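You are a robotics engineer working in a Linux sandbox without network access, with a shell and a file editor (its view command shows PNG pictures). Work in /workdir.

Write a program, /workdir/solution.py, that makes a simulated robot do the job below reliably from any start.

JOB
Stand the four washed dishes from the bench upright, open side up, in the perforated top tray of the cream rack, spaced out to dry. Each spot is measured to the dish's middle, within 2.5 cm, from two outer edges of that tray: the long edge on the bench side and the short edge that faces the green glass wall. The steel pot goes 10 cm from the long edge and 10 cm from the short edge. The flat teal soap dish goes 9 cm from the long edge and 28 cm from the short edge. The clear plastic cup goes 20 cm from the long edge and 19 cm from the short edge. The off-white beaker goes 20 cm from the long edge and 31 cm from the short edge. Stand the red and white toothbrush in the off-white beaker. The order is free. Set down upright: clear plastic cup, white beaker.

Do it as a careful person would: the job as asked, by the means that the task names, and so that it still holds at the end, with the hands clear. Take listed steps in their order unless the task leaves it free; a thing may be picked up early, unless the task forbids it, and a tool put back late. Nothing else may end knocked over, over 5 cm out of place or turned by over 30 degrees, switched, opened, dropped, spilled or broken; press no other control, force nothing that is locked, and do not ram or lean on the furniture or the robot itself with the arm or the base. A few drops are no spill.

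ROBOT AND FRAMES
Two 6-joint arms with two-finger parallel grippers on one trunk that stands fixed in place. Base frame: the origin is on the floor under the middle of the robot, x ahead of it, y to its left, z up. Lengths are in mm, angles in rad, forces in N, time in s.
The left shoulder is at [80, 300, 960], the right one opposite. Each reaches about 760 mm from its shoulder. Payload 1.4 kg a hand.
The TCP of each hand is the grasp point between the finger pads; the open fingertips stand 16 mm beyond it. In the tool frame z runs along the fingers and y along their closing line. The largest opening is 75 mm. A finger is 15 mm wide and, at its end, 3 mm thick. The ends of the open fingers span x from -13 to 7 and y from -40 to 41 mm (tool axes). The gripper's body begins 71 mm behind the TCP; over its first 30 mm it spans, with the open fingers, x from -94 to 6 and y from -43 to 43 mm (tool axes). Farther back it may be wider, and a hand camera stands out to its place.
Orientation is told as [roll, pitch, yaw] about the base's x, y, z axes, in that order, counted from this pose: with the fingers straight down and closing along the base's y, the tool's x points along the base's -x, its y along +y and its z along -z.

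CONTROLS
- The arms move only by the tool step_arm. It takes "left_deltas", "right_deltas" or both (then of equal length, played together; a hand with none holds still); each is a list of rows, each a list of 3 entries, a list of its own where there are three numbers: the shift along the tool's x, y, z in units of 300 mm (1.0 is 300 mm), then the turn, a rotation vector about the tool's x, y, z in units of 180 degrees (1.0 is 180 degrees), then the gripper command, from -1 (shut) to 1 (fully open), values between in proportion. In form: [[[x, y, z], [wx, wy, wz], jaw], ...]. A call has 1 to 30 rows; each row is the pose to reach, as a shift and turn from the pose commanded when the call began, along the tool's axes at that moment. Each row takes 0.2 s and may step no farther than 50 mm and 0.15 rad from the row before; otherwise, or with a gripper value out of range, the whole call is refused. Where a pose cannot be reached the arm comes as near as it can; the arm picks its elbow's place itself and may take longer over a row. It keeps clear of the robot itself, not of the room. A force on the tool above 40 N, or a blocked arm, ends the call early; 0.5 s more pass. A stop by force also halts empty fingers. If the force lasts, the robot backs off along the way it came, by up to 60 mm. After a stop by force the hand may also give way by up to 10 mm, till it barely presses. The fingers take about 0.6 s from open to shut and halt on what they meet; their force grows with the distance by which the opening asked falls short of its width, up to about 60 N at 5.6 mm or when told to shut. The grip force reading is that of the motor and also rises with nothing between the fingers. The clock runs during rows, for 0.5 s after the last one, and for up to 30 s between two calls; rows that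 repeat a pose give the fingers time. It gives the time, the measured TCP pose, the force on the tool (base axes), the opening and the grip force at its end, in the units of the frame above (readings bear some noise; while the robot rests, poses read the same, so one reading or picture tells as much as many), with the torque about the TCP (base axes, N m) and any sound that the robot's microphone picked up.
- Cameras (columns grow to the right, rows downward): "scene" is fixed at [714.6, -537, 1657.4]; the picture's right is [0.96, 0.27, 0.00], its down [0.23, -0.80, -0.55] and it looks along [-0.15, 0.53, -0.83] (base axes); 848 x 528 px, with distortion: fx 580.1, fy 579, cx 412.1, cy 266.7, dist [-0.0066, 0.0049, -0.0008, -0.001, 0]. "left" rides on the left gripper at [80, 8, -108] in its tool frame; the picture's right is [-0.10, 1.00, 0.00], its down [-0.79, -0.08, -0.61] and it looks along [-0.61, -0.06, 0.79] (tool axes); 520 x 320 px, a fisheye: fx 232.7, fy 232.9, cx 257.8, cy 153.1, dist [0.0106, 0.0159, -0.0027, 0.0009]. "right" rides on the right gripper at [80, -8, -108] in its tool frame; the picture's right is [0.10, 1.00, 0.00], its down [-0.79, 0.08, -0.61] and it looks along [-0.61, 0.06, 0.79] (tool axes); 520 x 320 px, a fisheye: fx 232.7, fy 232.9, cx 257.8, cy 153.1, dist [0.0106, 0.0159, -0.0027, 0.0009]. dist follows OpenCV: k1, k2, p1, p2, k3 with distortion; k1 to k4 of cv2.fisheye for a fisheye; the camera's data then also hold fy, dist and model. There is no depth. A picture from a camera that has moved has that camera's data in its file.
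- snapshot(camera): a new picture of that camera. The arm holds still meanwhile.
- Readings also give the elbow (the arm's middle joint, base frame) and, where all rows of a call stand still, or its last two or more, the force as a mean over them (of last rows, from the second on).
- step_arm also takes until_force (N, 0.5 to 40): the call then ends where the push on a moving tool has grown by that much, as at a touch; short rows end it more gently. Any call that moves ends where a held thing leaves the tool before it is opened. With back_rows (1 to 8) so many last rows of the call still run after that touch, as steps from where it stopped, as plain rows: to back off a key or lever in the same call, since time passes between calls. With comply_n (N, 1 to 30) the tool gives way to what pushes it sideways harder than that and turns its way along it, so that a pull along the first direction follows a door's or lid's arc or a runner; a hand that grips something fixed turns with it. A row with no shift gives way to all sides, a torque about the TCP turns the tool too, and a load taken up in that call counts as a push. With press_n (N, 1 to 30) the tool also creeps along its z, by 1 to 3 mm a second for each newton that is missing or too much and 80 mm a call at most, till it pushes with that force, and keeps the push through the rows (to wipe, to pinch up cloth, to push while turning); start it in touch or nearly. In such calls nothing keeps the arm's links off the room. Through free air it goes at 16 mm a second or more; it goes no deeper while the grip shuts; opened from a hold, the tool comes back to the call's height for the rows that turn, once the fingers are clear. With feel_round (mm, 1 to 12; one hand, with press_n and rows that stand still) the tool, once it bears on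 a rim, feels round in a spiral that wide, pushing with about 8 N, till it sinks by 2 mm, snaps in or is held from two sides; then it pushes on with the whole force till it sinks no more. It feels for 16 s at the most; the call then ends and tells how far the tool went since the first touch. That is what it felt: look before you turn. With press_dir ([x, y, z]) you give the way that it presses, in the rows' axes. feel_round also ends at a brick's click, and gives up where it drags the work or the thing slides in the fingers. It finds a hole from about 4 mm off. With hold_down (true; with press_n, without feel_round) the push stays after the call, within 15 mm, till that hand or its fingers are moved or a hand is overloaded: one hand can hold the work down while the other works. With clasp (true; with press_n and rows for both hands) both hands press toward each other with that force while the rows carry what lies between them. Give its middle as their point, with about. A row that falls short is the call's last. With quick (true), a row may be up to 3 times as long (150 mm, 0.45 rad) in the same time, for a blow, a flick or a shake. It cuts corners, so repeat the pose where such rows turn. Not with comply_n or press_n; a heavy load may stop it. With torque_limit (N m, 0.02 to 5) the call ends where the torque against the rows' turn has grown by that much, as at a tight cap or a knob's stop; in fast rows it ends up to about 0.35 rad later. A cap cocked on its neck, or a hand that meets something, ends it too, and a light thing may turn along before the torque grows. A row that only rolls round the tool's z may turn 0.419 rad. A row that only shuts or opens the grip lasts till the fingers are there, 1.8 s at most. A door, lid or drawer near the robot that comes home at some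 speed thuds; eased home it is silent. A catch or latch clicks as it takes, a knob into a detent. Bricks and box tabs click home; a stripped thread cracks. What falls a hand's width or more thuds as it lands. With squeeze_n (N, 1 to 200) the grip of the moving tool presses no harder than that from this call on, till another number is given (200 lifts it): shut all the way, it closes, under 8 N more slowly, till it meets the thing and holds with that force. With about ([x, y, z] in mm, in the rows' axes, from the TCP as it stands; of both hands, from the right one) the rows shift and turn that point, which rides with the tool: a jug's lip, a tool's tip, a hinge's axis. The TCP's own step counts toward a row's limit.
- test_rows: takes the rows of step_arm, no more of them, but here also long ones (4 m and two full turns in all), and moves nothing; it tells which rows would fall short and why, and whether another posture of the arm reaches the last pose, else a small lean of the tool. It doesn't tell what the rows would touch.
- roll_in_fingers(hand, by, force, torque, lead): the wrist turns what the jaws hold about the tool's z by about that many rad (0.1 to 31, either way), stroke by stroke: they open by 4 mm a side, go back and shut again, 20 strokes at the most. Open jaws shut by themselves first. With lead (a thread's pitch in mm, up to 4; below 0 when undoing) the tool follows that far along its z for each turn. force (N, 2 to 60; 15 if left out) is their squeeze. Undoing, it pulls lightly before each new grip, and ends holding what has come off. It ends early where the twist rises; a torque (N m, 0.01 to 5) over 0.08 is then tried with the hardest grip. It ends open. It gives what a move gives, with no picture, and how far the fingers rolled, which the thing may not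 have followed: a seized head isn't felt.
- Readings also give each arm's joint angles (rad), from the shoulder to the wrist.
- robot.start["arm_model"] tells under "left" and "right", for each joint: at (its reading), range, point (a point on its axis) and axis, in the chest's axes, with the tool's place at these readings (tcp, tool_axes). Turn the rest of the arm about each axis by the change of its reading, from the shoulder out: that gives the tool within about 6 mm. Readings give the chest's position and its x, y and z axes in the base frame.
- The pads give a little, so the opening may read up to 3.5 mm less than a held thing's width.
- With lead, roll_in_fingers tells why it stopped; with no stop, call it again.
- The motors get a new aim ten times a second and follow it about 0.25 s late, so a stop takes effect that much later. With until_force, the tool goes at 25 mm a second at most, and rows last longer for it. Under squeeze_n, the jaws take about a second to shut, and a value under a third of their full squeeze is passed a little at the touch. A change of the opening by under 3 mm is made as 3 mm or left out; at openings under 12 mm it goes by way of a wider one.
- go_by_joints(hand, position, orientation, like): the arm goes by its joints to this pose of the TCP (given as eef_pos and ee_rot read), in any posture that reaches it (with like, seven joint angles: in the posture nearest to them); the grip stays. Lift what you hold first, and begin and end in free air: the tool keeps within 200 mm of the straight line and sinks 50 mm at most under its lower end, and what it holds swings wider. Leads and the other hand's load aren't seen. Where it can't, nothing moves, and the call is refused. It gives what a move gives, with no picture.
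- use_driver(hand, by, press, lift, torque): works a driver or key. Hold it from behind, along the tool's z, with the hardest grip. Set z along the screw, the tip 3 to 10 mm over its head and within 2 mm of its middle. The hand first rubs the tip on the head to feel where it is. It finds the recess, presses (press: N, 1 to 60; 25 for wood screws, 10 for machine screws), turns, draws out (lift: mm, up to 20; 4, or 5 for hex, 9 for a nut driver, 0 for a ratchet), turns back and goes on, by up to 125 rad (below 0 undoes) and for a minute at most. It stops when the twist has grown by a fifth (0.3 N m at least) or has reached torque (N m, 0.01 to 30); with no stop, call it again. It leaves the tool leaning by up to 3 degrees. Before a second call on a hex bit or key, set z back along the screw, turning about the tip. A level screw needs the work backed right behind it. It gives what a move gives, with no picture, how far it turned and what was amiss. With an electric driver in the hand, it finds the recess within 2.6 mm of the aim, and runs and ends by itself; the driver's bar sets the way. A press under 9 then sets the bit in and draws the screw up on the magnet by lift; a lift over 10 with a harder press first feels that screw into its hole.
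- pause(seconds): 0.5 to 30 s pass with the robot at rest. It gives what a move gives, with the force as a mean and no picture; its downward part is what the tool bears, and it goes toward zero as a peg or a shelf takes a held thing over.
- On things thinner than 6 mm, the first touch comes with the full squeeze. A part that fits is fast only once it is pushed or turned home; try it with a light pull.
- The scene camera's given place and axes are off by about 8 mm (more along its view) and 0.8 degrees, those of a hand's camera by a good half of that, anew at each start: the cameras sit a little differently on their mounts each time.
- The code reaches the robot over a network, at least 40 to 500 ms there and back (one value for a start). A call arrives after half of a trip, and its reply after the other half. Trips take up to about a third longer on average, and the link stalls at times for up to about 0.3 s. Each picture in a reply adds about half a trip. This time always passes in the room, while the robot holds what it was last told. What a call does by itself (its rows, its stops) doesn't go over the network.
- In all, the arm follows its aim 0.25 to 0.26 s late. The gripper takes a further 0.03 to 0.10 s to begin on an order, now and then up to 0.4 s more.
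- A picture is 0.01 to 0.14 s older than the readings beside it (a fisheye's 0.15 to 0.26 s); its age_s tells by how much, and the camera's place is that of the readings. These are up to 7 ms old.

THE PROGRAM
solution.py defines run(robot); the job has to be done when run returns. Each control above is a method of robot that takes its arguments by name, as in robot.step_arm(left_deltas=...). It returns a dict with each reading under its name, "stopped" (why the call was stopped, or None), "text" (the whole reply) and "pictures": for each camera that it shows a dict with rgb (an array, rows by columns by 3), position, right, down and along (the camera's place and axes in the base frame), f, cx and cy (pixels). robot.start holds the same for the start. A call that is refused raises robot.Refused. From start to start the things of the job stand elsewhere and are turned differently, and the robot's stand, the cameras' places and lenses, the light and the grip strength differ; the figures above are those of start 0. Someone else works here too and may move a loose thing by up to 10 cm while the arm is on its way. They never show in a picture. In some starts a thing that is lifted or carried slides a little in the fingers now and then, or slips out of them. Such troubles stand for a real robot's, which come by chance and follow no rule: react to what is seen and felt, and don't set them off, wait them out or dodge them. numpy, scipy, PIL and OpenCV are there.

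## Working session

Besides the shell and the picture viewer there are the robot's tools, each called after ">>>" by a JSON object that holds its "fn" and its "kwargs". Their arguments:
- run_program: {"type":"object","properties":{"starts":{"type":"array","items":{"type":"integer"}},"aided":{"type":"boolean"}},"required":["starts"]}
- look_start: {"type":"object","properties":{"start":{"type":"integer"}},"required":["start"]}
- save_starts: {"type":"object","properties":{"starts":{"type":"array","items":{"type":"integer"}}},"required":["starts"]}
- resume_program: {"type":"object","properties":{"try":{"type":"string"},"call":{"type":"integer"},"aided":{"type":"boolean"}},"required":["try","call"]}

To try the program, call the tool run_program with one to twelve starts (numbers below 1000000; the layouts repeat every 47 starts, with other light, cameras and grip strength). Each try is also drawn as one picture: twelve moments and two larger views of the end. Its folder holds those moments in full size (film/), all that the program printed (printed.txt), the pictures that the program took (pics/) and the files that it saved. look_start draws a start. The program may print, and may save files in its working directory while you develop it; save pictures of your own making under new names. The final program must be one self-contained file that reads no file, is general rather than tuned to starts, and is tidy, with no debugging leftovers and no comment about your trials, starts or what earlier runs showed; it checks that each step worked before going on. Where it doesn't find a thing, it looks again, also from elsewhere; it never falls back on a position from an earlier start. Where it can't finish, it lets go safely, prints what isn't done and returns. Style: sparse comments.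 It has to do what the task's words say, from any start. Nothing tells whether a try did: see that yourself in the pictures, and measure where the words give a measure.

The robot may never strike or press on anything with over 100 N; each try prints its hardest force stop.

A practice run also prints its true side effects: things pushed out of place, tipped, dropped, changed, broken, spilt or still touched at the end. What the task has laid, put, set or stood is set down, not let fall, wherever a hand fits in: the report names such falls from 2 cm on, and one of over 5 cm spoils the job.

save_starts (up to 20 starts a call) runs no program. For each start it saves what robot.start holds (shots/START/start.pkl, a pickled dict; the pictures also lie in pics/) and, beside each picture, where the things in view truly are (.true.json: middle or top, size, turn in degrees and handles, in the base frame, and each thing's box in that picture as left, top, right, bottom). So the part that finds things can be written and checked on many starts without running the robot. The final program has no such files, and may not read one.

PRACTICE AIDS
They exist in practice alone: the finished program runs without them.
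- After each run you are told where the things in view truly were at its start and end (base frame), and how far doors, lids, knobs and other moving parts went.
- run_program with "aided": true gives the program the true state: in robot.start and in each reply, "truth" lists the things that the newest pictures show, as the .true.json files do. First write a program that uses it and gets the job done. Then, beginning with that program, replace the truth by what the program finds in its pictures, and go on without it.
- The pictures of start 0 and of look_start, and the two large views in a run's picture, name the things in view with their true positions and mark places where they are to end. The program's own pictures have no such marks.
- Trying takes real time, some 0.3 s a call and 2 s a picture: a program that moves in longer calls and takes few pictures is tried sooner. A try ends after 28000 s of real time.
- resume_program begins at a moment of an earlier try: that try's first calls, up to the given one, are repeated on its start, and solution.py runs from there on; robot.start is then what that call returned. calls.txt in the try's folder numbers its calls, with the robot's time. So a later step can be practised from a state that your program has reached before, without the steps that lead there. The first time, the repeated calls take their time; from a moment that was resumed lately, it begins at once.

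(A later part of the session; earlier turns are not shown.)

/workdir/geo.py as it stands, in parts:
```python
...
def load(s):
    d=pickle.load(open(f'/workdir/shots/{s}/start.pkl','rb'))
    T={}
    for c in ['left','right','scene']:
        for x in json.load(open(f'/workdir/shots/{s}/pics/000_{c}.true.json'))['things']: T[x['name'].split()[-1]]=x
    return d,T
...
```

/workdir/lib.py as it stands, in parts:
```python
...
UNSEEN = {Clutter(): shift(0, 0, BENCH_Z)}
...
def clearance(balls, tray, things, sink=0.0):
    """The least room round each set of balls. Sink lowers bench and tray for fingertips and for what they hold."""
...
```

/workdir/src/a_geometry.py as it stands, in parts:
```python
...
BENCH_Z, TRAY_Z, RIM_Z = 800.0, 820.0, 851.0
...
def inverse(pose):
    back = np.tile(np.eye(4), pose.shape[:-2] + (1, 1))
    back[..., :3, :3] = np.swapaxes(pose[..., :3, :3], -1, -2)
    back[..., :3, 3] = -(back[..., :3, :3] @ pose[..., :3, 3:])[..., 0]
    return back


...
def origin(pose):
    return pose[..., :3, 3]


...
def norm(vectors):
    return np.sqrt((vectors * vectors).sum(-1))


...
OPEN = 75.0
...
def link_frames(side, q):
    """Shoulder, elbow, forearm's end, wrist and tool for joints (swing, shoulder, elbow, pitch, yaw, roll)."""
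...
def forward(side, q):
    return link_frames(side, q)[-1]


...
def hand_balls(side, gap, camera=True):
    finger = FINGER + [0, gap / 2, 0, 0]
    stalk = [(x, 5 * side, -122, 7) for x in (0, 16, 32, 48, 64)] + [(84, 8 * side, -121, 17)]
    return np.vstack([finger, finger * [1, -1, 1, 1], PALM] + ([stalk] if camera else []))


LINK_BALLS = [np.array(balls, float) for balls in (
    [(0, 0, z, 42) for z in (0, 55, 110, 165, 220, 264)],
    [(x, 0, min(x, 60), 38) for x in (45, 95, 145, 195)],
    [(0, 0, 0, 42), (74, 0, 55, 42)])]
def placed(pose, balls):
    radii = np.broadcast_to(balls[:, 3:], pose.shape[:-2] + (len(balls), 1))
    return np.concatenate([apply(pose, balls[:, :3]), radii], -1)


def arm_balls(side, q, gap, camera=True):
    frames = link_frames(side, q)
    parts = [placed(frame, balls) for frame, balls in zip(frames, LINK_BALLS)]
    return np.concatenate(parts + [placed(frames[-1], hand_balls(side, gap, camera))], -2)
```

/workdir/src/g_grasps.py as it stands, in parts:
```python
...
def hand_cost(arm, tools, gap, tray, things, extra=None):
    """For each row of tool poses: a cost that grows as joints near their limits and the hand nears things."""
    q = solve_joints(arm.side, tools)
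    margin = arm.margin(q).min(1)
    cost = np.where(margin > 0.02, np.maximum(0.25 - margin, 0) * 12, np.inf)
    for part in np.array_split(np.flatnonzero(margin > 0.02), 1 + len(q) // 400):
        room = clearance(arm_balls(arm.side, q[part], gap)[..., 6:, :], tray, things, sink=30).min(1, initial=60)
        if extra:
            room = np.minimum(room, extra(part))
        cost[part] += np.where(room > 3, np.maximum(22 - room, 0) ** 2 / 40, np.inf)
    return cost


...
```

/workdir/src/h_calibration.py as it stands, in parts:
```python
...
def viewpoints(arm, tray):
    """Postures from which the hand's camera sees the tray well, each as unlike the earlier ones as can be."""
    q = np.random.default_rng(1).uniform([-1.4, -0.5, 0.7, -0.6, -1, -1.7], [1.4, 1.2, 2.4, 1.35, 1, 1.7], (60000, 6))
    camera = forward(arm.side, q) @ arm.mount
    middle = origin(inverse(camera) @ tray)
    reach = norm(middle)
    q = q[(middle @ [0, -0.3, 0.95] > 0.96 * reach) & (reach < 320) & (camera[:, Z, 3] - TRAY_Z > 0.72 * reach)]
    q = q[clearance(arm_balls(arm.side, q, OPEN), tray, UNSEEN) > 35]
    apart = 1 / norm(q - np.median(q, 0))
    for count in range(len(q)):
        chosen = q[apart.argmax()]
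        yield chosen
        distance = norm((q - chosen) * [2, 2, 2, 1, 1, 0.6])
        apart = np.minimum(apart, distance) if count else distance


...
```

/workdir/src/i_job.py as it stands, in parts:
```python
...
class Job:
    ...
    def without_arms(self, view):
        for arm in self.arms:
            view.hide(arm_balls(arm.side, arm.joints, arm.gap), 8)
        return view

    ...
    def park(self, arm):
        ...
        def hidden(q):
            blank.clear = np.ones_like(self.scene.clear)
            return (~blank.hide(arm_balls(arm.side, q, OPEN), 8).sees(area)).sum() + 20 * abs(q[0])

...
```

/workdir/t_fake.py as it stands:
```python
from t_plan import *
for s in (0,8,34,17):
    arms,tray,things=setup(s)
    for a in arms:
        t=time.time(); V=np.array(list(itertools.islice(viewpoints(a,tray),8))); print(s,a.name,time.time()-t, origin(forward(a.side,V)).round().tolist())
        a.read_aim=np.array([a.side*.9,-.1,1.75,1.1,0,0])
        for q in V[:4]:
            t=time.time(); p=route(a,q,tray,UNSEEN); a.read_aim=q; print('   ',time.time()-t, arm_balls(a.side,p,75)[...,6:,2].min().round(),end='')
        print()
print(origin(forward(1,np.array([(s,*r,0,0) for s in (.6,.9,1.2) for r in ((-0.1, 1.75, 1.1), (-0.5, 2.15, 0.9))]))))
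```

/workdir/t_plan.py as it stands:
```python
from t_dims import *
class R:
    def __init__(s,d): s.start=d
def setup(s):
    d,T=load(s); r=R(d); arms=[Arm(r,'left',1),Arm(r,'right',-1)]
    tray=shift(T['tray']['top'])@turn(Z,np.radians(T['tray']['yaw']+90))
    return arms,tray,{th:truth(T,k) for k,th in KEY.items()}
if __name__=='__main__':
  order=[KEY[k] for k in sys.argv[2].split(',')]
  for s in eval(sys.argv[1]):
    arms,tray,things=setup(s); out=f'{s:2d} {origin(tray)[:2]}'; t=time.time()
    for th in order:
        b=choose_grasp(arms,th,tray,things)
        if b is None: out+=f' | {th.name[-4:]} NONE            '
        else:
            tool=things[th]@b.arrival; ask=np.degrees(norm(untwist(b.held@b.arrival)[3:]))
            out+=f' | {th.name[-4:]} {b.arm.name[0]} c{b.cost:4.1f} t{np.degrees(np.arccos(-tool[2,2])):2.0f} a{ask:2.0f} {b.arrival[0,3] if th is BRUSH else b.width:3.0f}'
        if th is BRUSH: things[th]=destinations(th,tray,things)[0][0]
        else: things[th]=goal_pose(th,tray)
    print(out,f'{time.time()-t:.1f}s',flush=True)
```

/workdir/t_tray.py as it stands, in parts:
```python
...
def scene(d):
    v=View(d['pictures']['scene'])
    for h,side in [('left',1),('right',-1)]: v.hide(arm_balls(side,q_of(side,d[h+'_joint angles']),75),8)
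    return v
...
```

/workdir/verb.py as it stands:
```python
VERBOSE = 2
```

```bash
cd /workdir && cat > t_vp.py <<'EOF'
from t_plan import *
import pickle
OUT=pickle.load(open('cal.pkl','rb'))
rows=[]
for key,(tray,mount,R) in OUT.items():
    for r in R:
        m=origin(inverse(r['cam'])); d=norm(m)
        rows.append((r['votes'],d,r['cam'][2,3]/d,m[0]/d,m[1]/d,origin(forward(key[1],r['q']))[2]))
rows=np.array(sorted(rows)); np.set_printoptions(precision=2); print(rows[:12]); print(rows[-25:])
for s in (0,8,34,17):
  arms,tray,things=setup(s)
  for arm in arms:
    q = np.random.default_rng(1).uniform([-1.2, -0.7, 0.7, 0, -1, -1.7], [1.2, 1.0, 2.6, 1.35, 1, 1.7], (60000, 6))
    camera = forward(arm.side, q) @ arm.mount
    middle = origin(inverse(camera) @ tray); reach=norm(middle)
    ok=(middle @ [0, -0.4, 0.917] > 0.93 * reach) & (reach < 360) & (camera[:, Z, 3] - TRAY_Z > 0.62 * reach)
    q=q[ok]; c=clearance(arm_balls(arm.side, q, OPEN), tray, UNSEEN)>30
    print(s,arm.name,ok.sum(),c.sum(),q[c].min(0),q[c].max(0))
EOF
OMP_NUM_THREADS=1 python3 t_vp.py
```

```text
[[  68.6   247.49    0.97    0.16   -0.79  983.3 ]
 [  68.6   291.17    0.77    0.04   -0.74 1019.08]
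 [  69.    182.42    0.87   -0.01   -0.8   963.31]
 [  72.2   379.32    0.8     0.33   -0.67 1056.89]
 [  74.2   291.58    0.88   -0.25   -0.7  1038.46]
 [  74.2   292.32    0.93   -0.04   -0.7   984.92]
 [  93.6   232.1     0.92   -0.45   -0.68  964.72]
 [  98.4   268.98    0.98   -0.37   -0.68  999.3 ]
 [  98.6   276.3     0.94   -0.15   -0.65  966.64]
 [ 110.2   309.46    0.82   -0.19   -0.65 1040.79]
 [ 111.4   243.65    0.9    -0.23   -0.63  993.11]
 [ 111.8   317.91    0.85   -0.06   -0.58  990.56]]
[[ 223.    328.3     0.77    0.19   -0.02  986.2 ]
 [ 226.2   319.27    0.79   -0.14   -0.32  976.67]
 [ 226.6   393.48    0.64    0.19   -0.05 1002.1 ]
 [ 229.    310.97    0.83   -0.14   -0.15  977.03]
 [ 230.4   371.22    0.75   -0.19   -0.21 1039.52]
 [ 232.    309.66    0.7    -0.1    -0.34  957.52]
 [ 232.8   348.86    0.68   -0.03   -0.43 1013.87]
 [ 233.2   299.36    0.66    0.45   -0.26  989.95]
 [ 235.6   389.19    0.75   -0.07   -0.42 1042.63]
 [ 237.    355.77    0.9    -0.1    -0.31 1046.82]
 [ 239.4   385.05    0.63   -0.1     0.02  978.35]
 [ 240.2   291.29    0.71   -0.14   -0.4   986.91]
 [ 241.4   395.06    0.83   -0.31   -0.16 1070.54]
 [ 242.4   339.92    0.83    0.01   -0.22 1015.26]
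 [ 243.4   342.67    0.83   -0.01   -0.04  990.16]
 [ 244.    312.83    0.83   -0.42   -0.24 1004.45]
 [ 245.6   355.8     0.74   -0.04   -0.24 1002.48]
 [ 248.2   367.64    0.71   -0.27   -0.24 1011.78]
 [ 249.4   416.47    0.8     0.09   -0.16 1046.51]
 [ 252.    307.12    0.72   -0.15   -0.18  954.56]
 [ 253.6   371.44    0.56   -0.42   -0.42  992.52]
 [ 256.    374.46    0.71    0.44   -0.27 1046.29]
 [ 261.4   318.96    0.79    0.07   -0.33  993.51]
 [ 262.8   397.89    0.69   -0.07   -0.16 1012.95]
 [ 268.4   396.07    0.85   -0.11   -0.3  1070.84]]Traceback (most recent call last):
  File "/workdir/t_vp.py", line 18, in <module>
    print(s,arm.name,ok.sum(),c.sum(),q[c].min(0),q[c].max(0))
                                      ~~~~~~~~^^^
    return umr_minimum(a, axis, None, out, keepdims, initial, where)
ValueError: zero-size array to reduction operation minimum which has no identity
```

```bash
cd /workdir && python3 - <<'EOF'
import re
p='/workdir/src/a_geometry.py'; s=open(p).read()
s=s.replace('''def arm_balls(side, q, gap, camera=True):
    frames = link_frames(side, q)
    parts = [placed(frame, balls) for frame, balls in zip(frames, LINK_BALLS)]
    return np.concatenate(parts + [placed(frames[-1], hand_balls(side, gap, camera))], -2)
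''','''def arm_balls(side, q, gap, upper_arm=False):
    frames = link_frames(side, q)
    parts = [placed(frame, balls) for frame, balls in zip(frames, LINK_BALLS)][0 if upper_arm else 1:]
    return np.concatenate(parts + [placed(frames[-1], hand_balls(side, gap))], -2)
''')
open(p,'w').write(s)
for p in ['src/f_room.py','src/g_grasps.py']:
    s=open(p).read().replace("[..., 6:, :]",""); open(p,'w').write(s)
p='src/i_job.py'; s=open(p).read()
s=s.replace("arm_balls(arm.side, arm.joints, arm.gap), 8","arm_balls(arm.side, arm.joints, arm.gap, upper_arm=True), 8").replace("arm_balls(arm.side, q, OPEN), 8","arm_balls(arm.side, q, OPEN, upper_arm=True), 8")
open(p,'w').write(s)
p='t_tray.py'; s=open(p).read().replace("angles']),75),8)","angles']),75,True),8)"); open(p,'w').write(s)
p='src/h_calibration.py'; s=open(p).read()
s=s.replace("uniform([-1.4, -0.5, 0.7, -0.6, -1, -1.7], [1.4, 1.2, 2.4, 1.35, 1, 1.7], (60000, 6))","uniform([-1.2, -0.7, 0.7, 0, -1, -1.7], [1.2, 1, 2.6, 1.35, 1, 1.7], (60000, 6))")
s=s.replace("(middle @ [0, -0.3, 0.95] > 0.96 * reach) & (reach < 320) & (camera[:, Z, 3] - TRAY_Z > 0.72 * reach)","(middle @ [0, -0.3, 0.954] > 0.95 * reach) & (reach < 350) & (camera[:, Z, 3] - TRAY_Z > 0.66 * reach)")
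open(p,'w').write(s)
EOF
python3 build.py verb.py dbg.py; sed -i 's/\[...,6:,2\]/[...,2]/' t_fake.py; OMP_NUM_THREADS=1 python3 t_fake.py
```

```text
0 left 0.07630491256713867 [[317.0, -23.0, 1007.0], [352.0, 91.0, 980.0], [332.0, 29.0, 1002.0], [427.0, 25.0, 1023.0], [276.0, 34.0, 1005.0], [422.0, -30.0, 1037.0], [396.0, 109.0, 993.0], [356.0, 41.0, 977.0]]
    0.002175569534301758 991.0    0.0020301342010498047 940.0    0.1745903491973877 937.0    0.0016944408416748047 964.0
0 right 0.07357001304626465 [[304.0, -152.0, 986.0], [362.0, 19.0, 993.0], [273.0, -96.0, 1010.0], [293.0, -139.0, 991.0], [425.0, -95.0, 978.0], [304.0, -47.0, 990.0], [425.0, -119.0, 957.0], [374.0, -155.0, 1031.0]]
    0.00196075439453125 962.0    0.0017595291137695312 962.0    0.001653909683227539 966.0    0.1772785186767578 940.0
8 left 0.07307600975036621 [[372.0, 108.0, 1040.0], [390.0, 164.0, 978.0], [353.0, 216.0, 991.0], [311.0, 97.0, 993.0], [364.0, 49.0, 1028.0], [409.0, 261.0, 991.0], [483.0, 239.0, 979.0], [438.0, 220.0, 1001.0]]
    0.0024175643920898438 1009.0    0.0021009445190429688 937.0    0.1822977066040039 934.0    0.1803586483001709 934.0
8 right 0.06888580322265625 [[403.0, 76.0, 977.0], [395.0, -5.0, 1012.0], [369.0, 53.0, 976.0], [444.0, -13.0, 986.0], [493.0, 11.0, 994.0], [417.0, 85.0, 977.0], [329.0, 90.0, 980.0], [387.0, 57.0, 1021.0]]
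    0.0019922256469726562 951.0    0.0019218921661376953 946.0    0.18920278549194336 935.0    0.21152067184448242 932.0
34 left 0.06273698806762695 [[429.0, -48.0, 1011.0], [363.0, -98.0, 980.0], [388.0, -145.0, 970.0], [366.0, -92.0, 1013.0], [351.0, -118.0, 971.0], [374.0, -71.0, 1002.0], [479.0, -115.0, 977.0], [432.0, -40.0, 996.0]]
    0.0015060901641845703 982.0    0.0015361309051513672 942.0    0.0017359256744384766 940.0    0.001611948013305664 942.0
34 right 0.06980633735656738 [[360.0, -266.0, 967.0], [364.0, -228.0, 1015.0], [340.0, -298.0, 986.0], [454.0, -115.0, 973.0], [353.0, -158.0, 1006.0], [304.0, -114.0, 993.0], [396.0, -87.0, 1011.0], [446.0, -326.0, 967.0]]
    0.0020062923431396484 950.0    0.0019183158874511719 951.0    0.16019058227539062 938.0    0.0020554065704345703 943.0
17 left 0.05795741081237793 [[377.0, 39.0, 970.0], [352.0, 91.0, 980.0], [362.0, 161.0, 978.0], [427.0, 25.0, 1023.0], [348.0, 16.0, 1007.0], [416.0, 153.0, 998.0], [422.0, -30.0, 1037.0], [359.0, 6.0, 992.0]]
    0.0029451847076416016 951.0    0.0025420188903808594 940.0    0.20225906372070312 936.0    0.001992464065551758 945.0
17 right 0.06665468215942383 [[378.0, -59.0, 992.0], [343.0, -111.0, 999.0], [338.0, -122.0, 981.0], [363.0, 66.0, 977.0], [348.0, -13.0, 1018.0], [337.0, -50.0, 1001.0], [417.0, -96.0, 970.0], [454.0, -28.0, 961.0]]
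    0.0019025802612304688 975.0    0.0017495155334472656 958.0    0.16797327995300293 945.0    0.0021102428436279297 945.0
[[ 302.4  465.8 1024.2]
 [ 258.   435.5 1008.1]
 [ 242.5  530.  1024.2]
 [ 209.1  487.9 1008.1]
 [ 166.4  573.7 1024.2]
 [ 146.9  523.6 1008.1]]
```

>>> {"fn": "run_program", "kwargs": {"starts": [3], "aided": true}}

```text
start 3: the program ran to its end; ended at 415 s after 238 calls; force stops 0; side effects: none; picture: runs/008_start3/film.png
truly, at the start (base frame, mm): steel pot middle [678.0, -260.0, 826.0], turned -90.0 degrees; top rack tray top [390.0, -50.0, 820.0], turned -90.0 degrees; soap dish middle [685.0, 150.0, 808.0], turned -90.0 degrees; clear dosing cup middle [647.0, -110.0, 835.0], turned -90.0 degrees; white beaker middle [650.0, 42.0, 843.0], turned -4.0 degrees; old toothbrush middle [665.0, -47.0, 805.0], turned -90.0 degrees; yellow bench drawer middle [754.0, -347.0, 669.0], slid to 0.0 (shut 0.0, open 330.0); green bench drawer middle [754.0, 200.0, 669.0], slid to 0.0 (shut 0.0, open 330.0)
truly, at the end (base frame, mm): steel pot middle [426.0, -144.0, 846.0], turned -32.0 degrees; top rack tray top [390.0, -50.0, 820.0], turned -90.0 degrees; soap dish middle [435.0, 38.0, 828.0], turned -10.0 degrees; clear dosing cup middle [328.0, -47.0, 855.0], turned -88.0 degrees; white beaker middle [329.0, 70.0, 863.0], turned 84.0 degrees; old toothbrush middle [311.0, 53.0, 903.0], turned 55.0 degrees
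truly, parts that move: yellow bench drawer slides from 0 (shut) to 330 (open) mm: 0 at the start, 0 to 0 on the way, 0 at the end; green bench drawer slides from 0 (shut) to 330 (open) mm: 0 at the start, 0 to 0 on the way, 0 at the end; frosted sliding door slides from 0 (shut) to 650 (open) mm: 650 at the start, 650 to 650 on the way, 650 at the end
15, -0.07] F [-5.7, 1.4, 0.9] gap 2.0 22.0
#216 grip 0 gap 2.0 F 22.0 miss [-0.1 -0.6 -0.5]
#217    send 5 miss [ -1.8  -0.4 -12.6] q [-0.08, 1.59, -0.77, 0.53, -0.0, -0.13] F [2.4, -1.1, -2.2] gap 2.0 22.2
#218    send 1 miss [ 0.2 -1.1  2.1] q [-0.09, -0.15, -0.09, 0.06, -0.04, 0.05] F [-0.2, 0.3, -1.0] gap 2.0 22.5
#219 fit soap dish q 0.58 seen 24 moved [ 1.2 -2.9  2.8 -0.5 -5.7 -0.9] err [-5.   1.6 -0.5] tilt 16/16
#220    send 25 miss [ 1.4 -1.6 11.6] q [-0.03, -1.43, 0.04, -0.04, 0.03, 0.15] F [3.4, -2.8, 1.3] gap 2.0 22.1
#221    send 1 miss [-1.4  1.3  5.4] q [-0.01, -1.01, 0.54, 0.24, 0.05, -0.3] F [3.4, -4.2, -0.1] gap 2.0 22.1
#222    send 1 miss [ 0.9 -1.8  0.1] q [-0.03, 0.15, -0.26, -0.24, -0.18, 0.34] F [-0.9, 0.5, 0.4] gap 2.0 22.6
#223    send 1 miss [-1.5  0.5 -0.6] q [-0.08, 0.05, -0.01, 0.38, 0.03, -0.27] F [2.8, -2.7, 1.0] gap 2.0 22.0
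#224 fit soap dish q 0.55 seen 24 moved [ 0.2  0.5 -0.1  0.2 -0.2  0. ] err [-2.9  0.3  1.7] tilt 1/0
#225    send 1 miss [-1.3  0.4 -1.8] q [-0.06, 0.24, -0.08, 0.35, -0.02, -0.28] F [-1.7, 1.8, -1.4] gap 2.0 22.1
#226    send 1 miss [-0.3  1.1 -3.5] q [0.06, 0.14, 0.54, -0.5, -0.03, 0.12] F [1.1, -1.0, -0.4] gap 2.0 21.4
#227    send 1 miss [-0.2 -0.4 -0.8] q [-0.04, 0.33, -0.44, 0.37, -0.0, 0.01] F [-2.3, 1.6, -1.7] gap 2.0 22.0
#228    send 2 miss [ 0.1 -1.4  2.9] q [-0.13, -0.39, 0.09, -0.18, 0.08, -0.05] F [-3.0, 4.1, 0.5] gap 2.0 22.2
#229    send 1 miss [ 0.5  0.1 -0.1] q [0.1, 0.2, -0.39, 0.33, -0.16, 0.08] F [-3.7, 3.6, -0.2] gap 2.0 22.5
#230    send 1 miss [ 1.5 -0.5  0. ] q [0.12, 0.1, -0.16, -0.21, -0.11, 0.01] F [0.4, -0.7, 1.5] gap 2.0 22.7
#231    send 1 miss [ 0.4  0.6 -1.1] q [0.12, -0.06, 0.36, -0.41, -0.15, 0.04] F [-2.1, 1.7, 3.1] gap 2.0 21.7
#232    send 1 miss [0.4 0.2 0.9] q [0.12, -0.24, 0.21, -0.21, -0.24, 0.13] F [-0.1, 0.3, 2.2] gap 2.0 21.9
#233    send 1 miss [0.4 0.2 3.8] q [0.08, -0.42, -0.14, 0.33, -0.1, 0.07] F [0.5, -1.5, 3.6] gap 2.0 22.6
#234    send 1 miss [1.1 0.2 1.9] q [0.17, 0.01, -0.49, 0.44, -0.22, 0.14] F [-5.6, 4.5, -2.0] gap 2.0 22.4
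#235    send 4 miss [ 1.3 -0.5  1.7] q [0.15, 0.03, -0.48, 0.28, -0.22, 0.03] F [-4.1, 3.7, 0.7] gap 31.0 0.1
#235 grip 31 gap 31.0 F 0.1 miss [ 1.3 -0.5  1.7]
#236    send 5 miss [ 0.1 -0.4 -4.9] q [0.09, 0.65, -0.07, -0.23, -0.37, 0.23] F [0.2, 1.6, -2.4] gap 31.0 0.0
#237    send 17 miss [2.1 1.4 0.4] q [-0.19, 0.5, -0.53, -0.03, 0.39, -0.21] F [4.6, 1.1, 3.5] gap 31.0 0.0
time 539.5324635505676 cpu 30.580153076 calls 238
```

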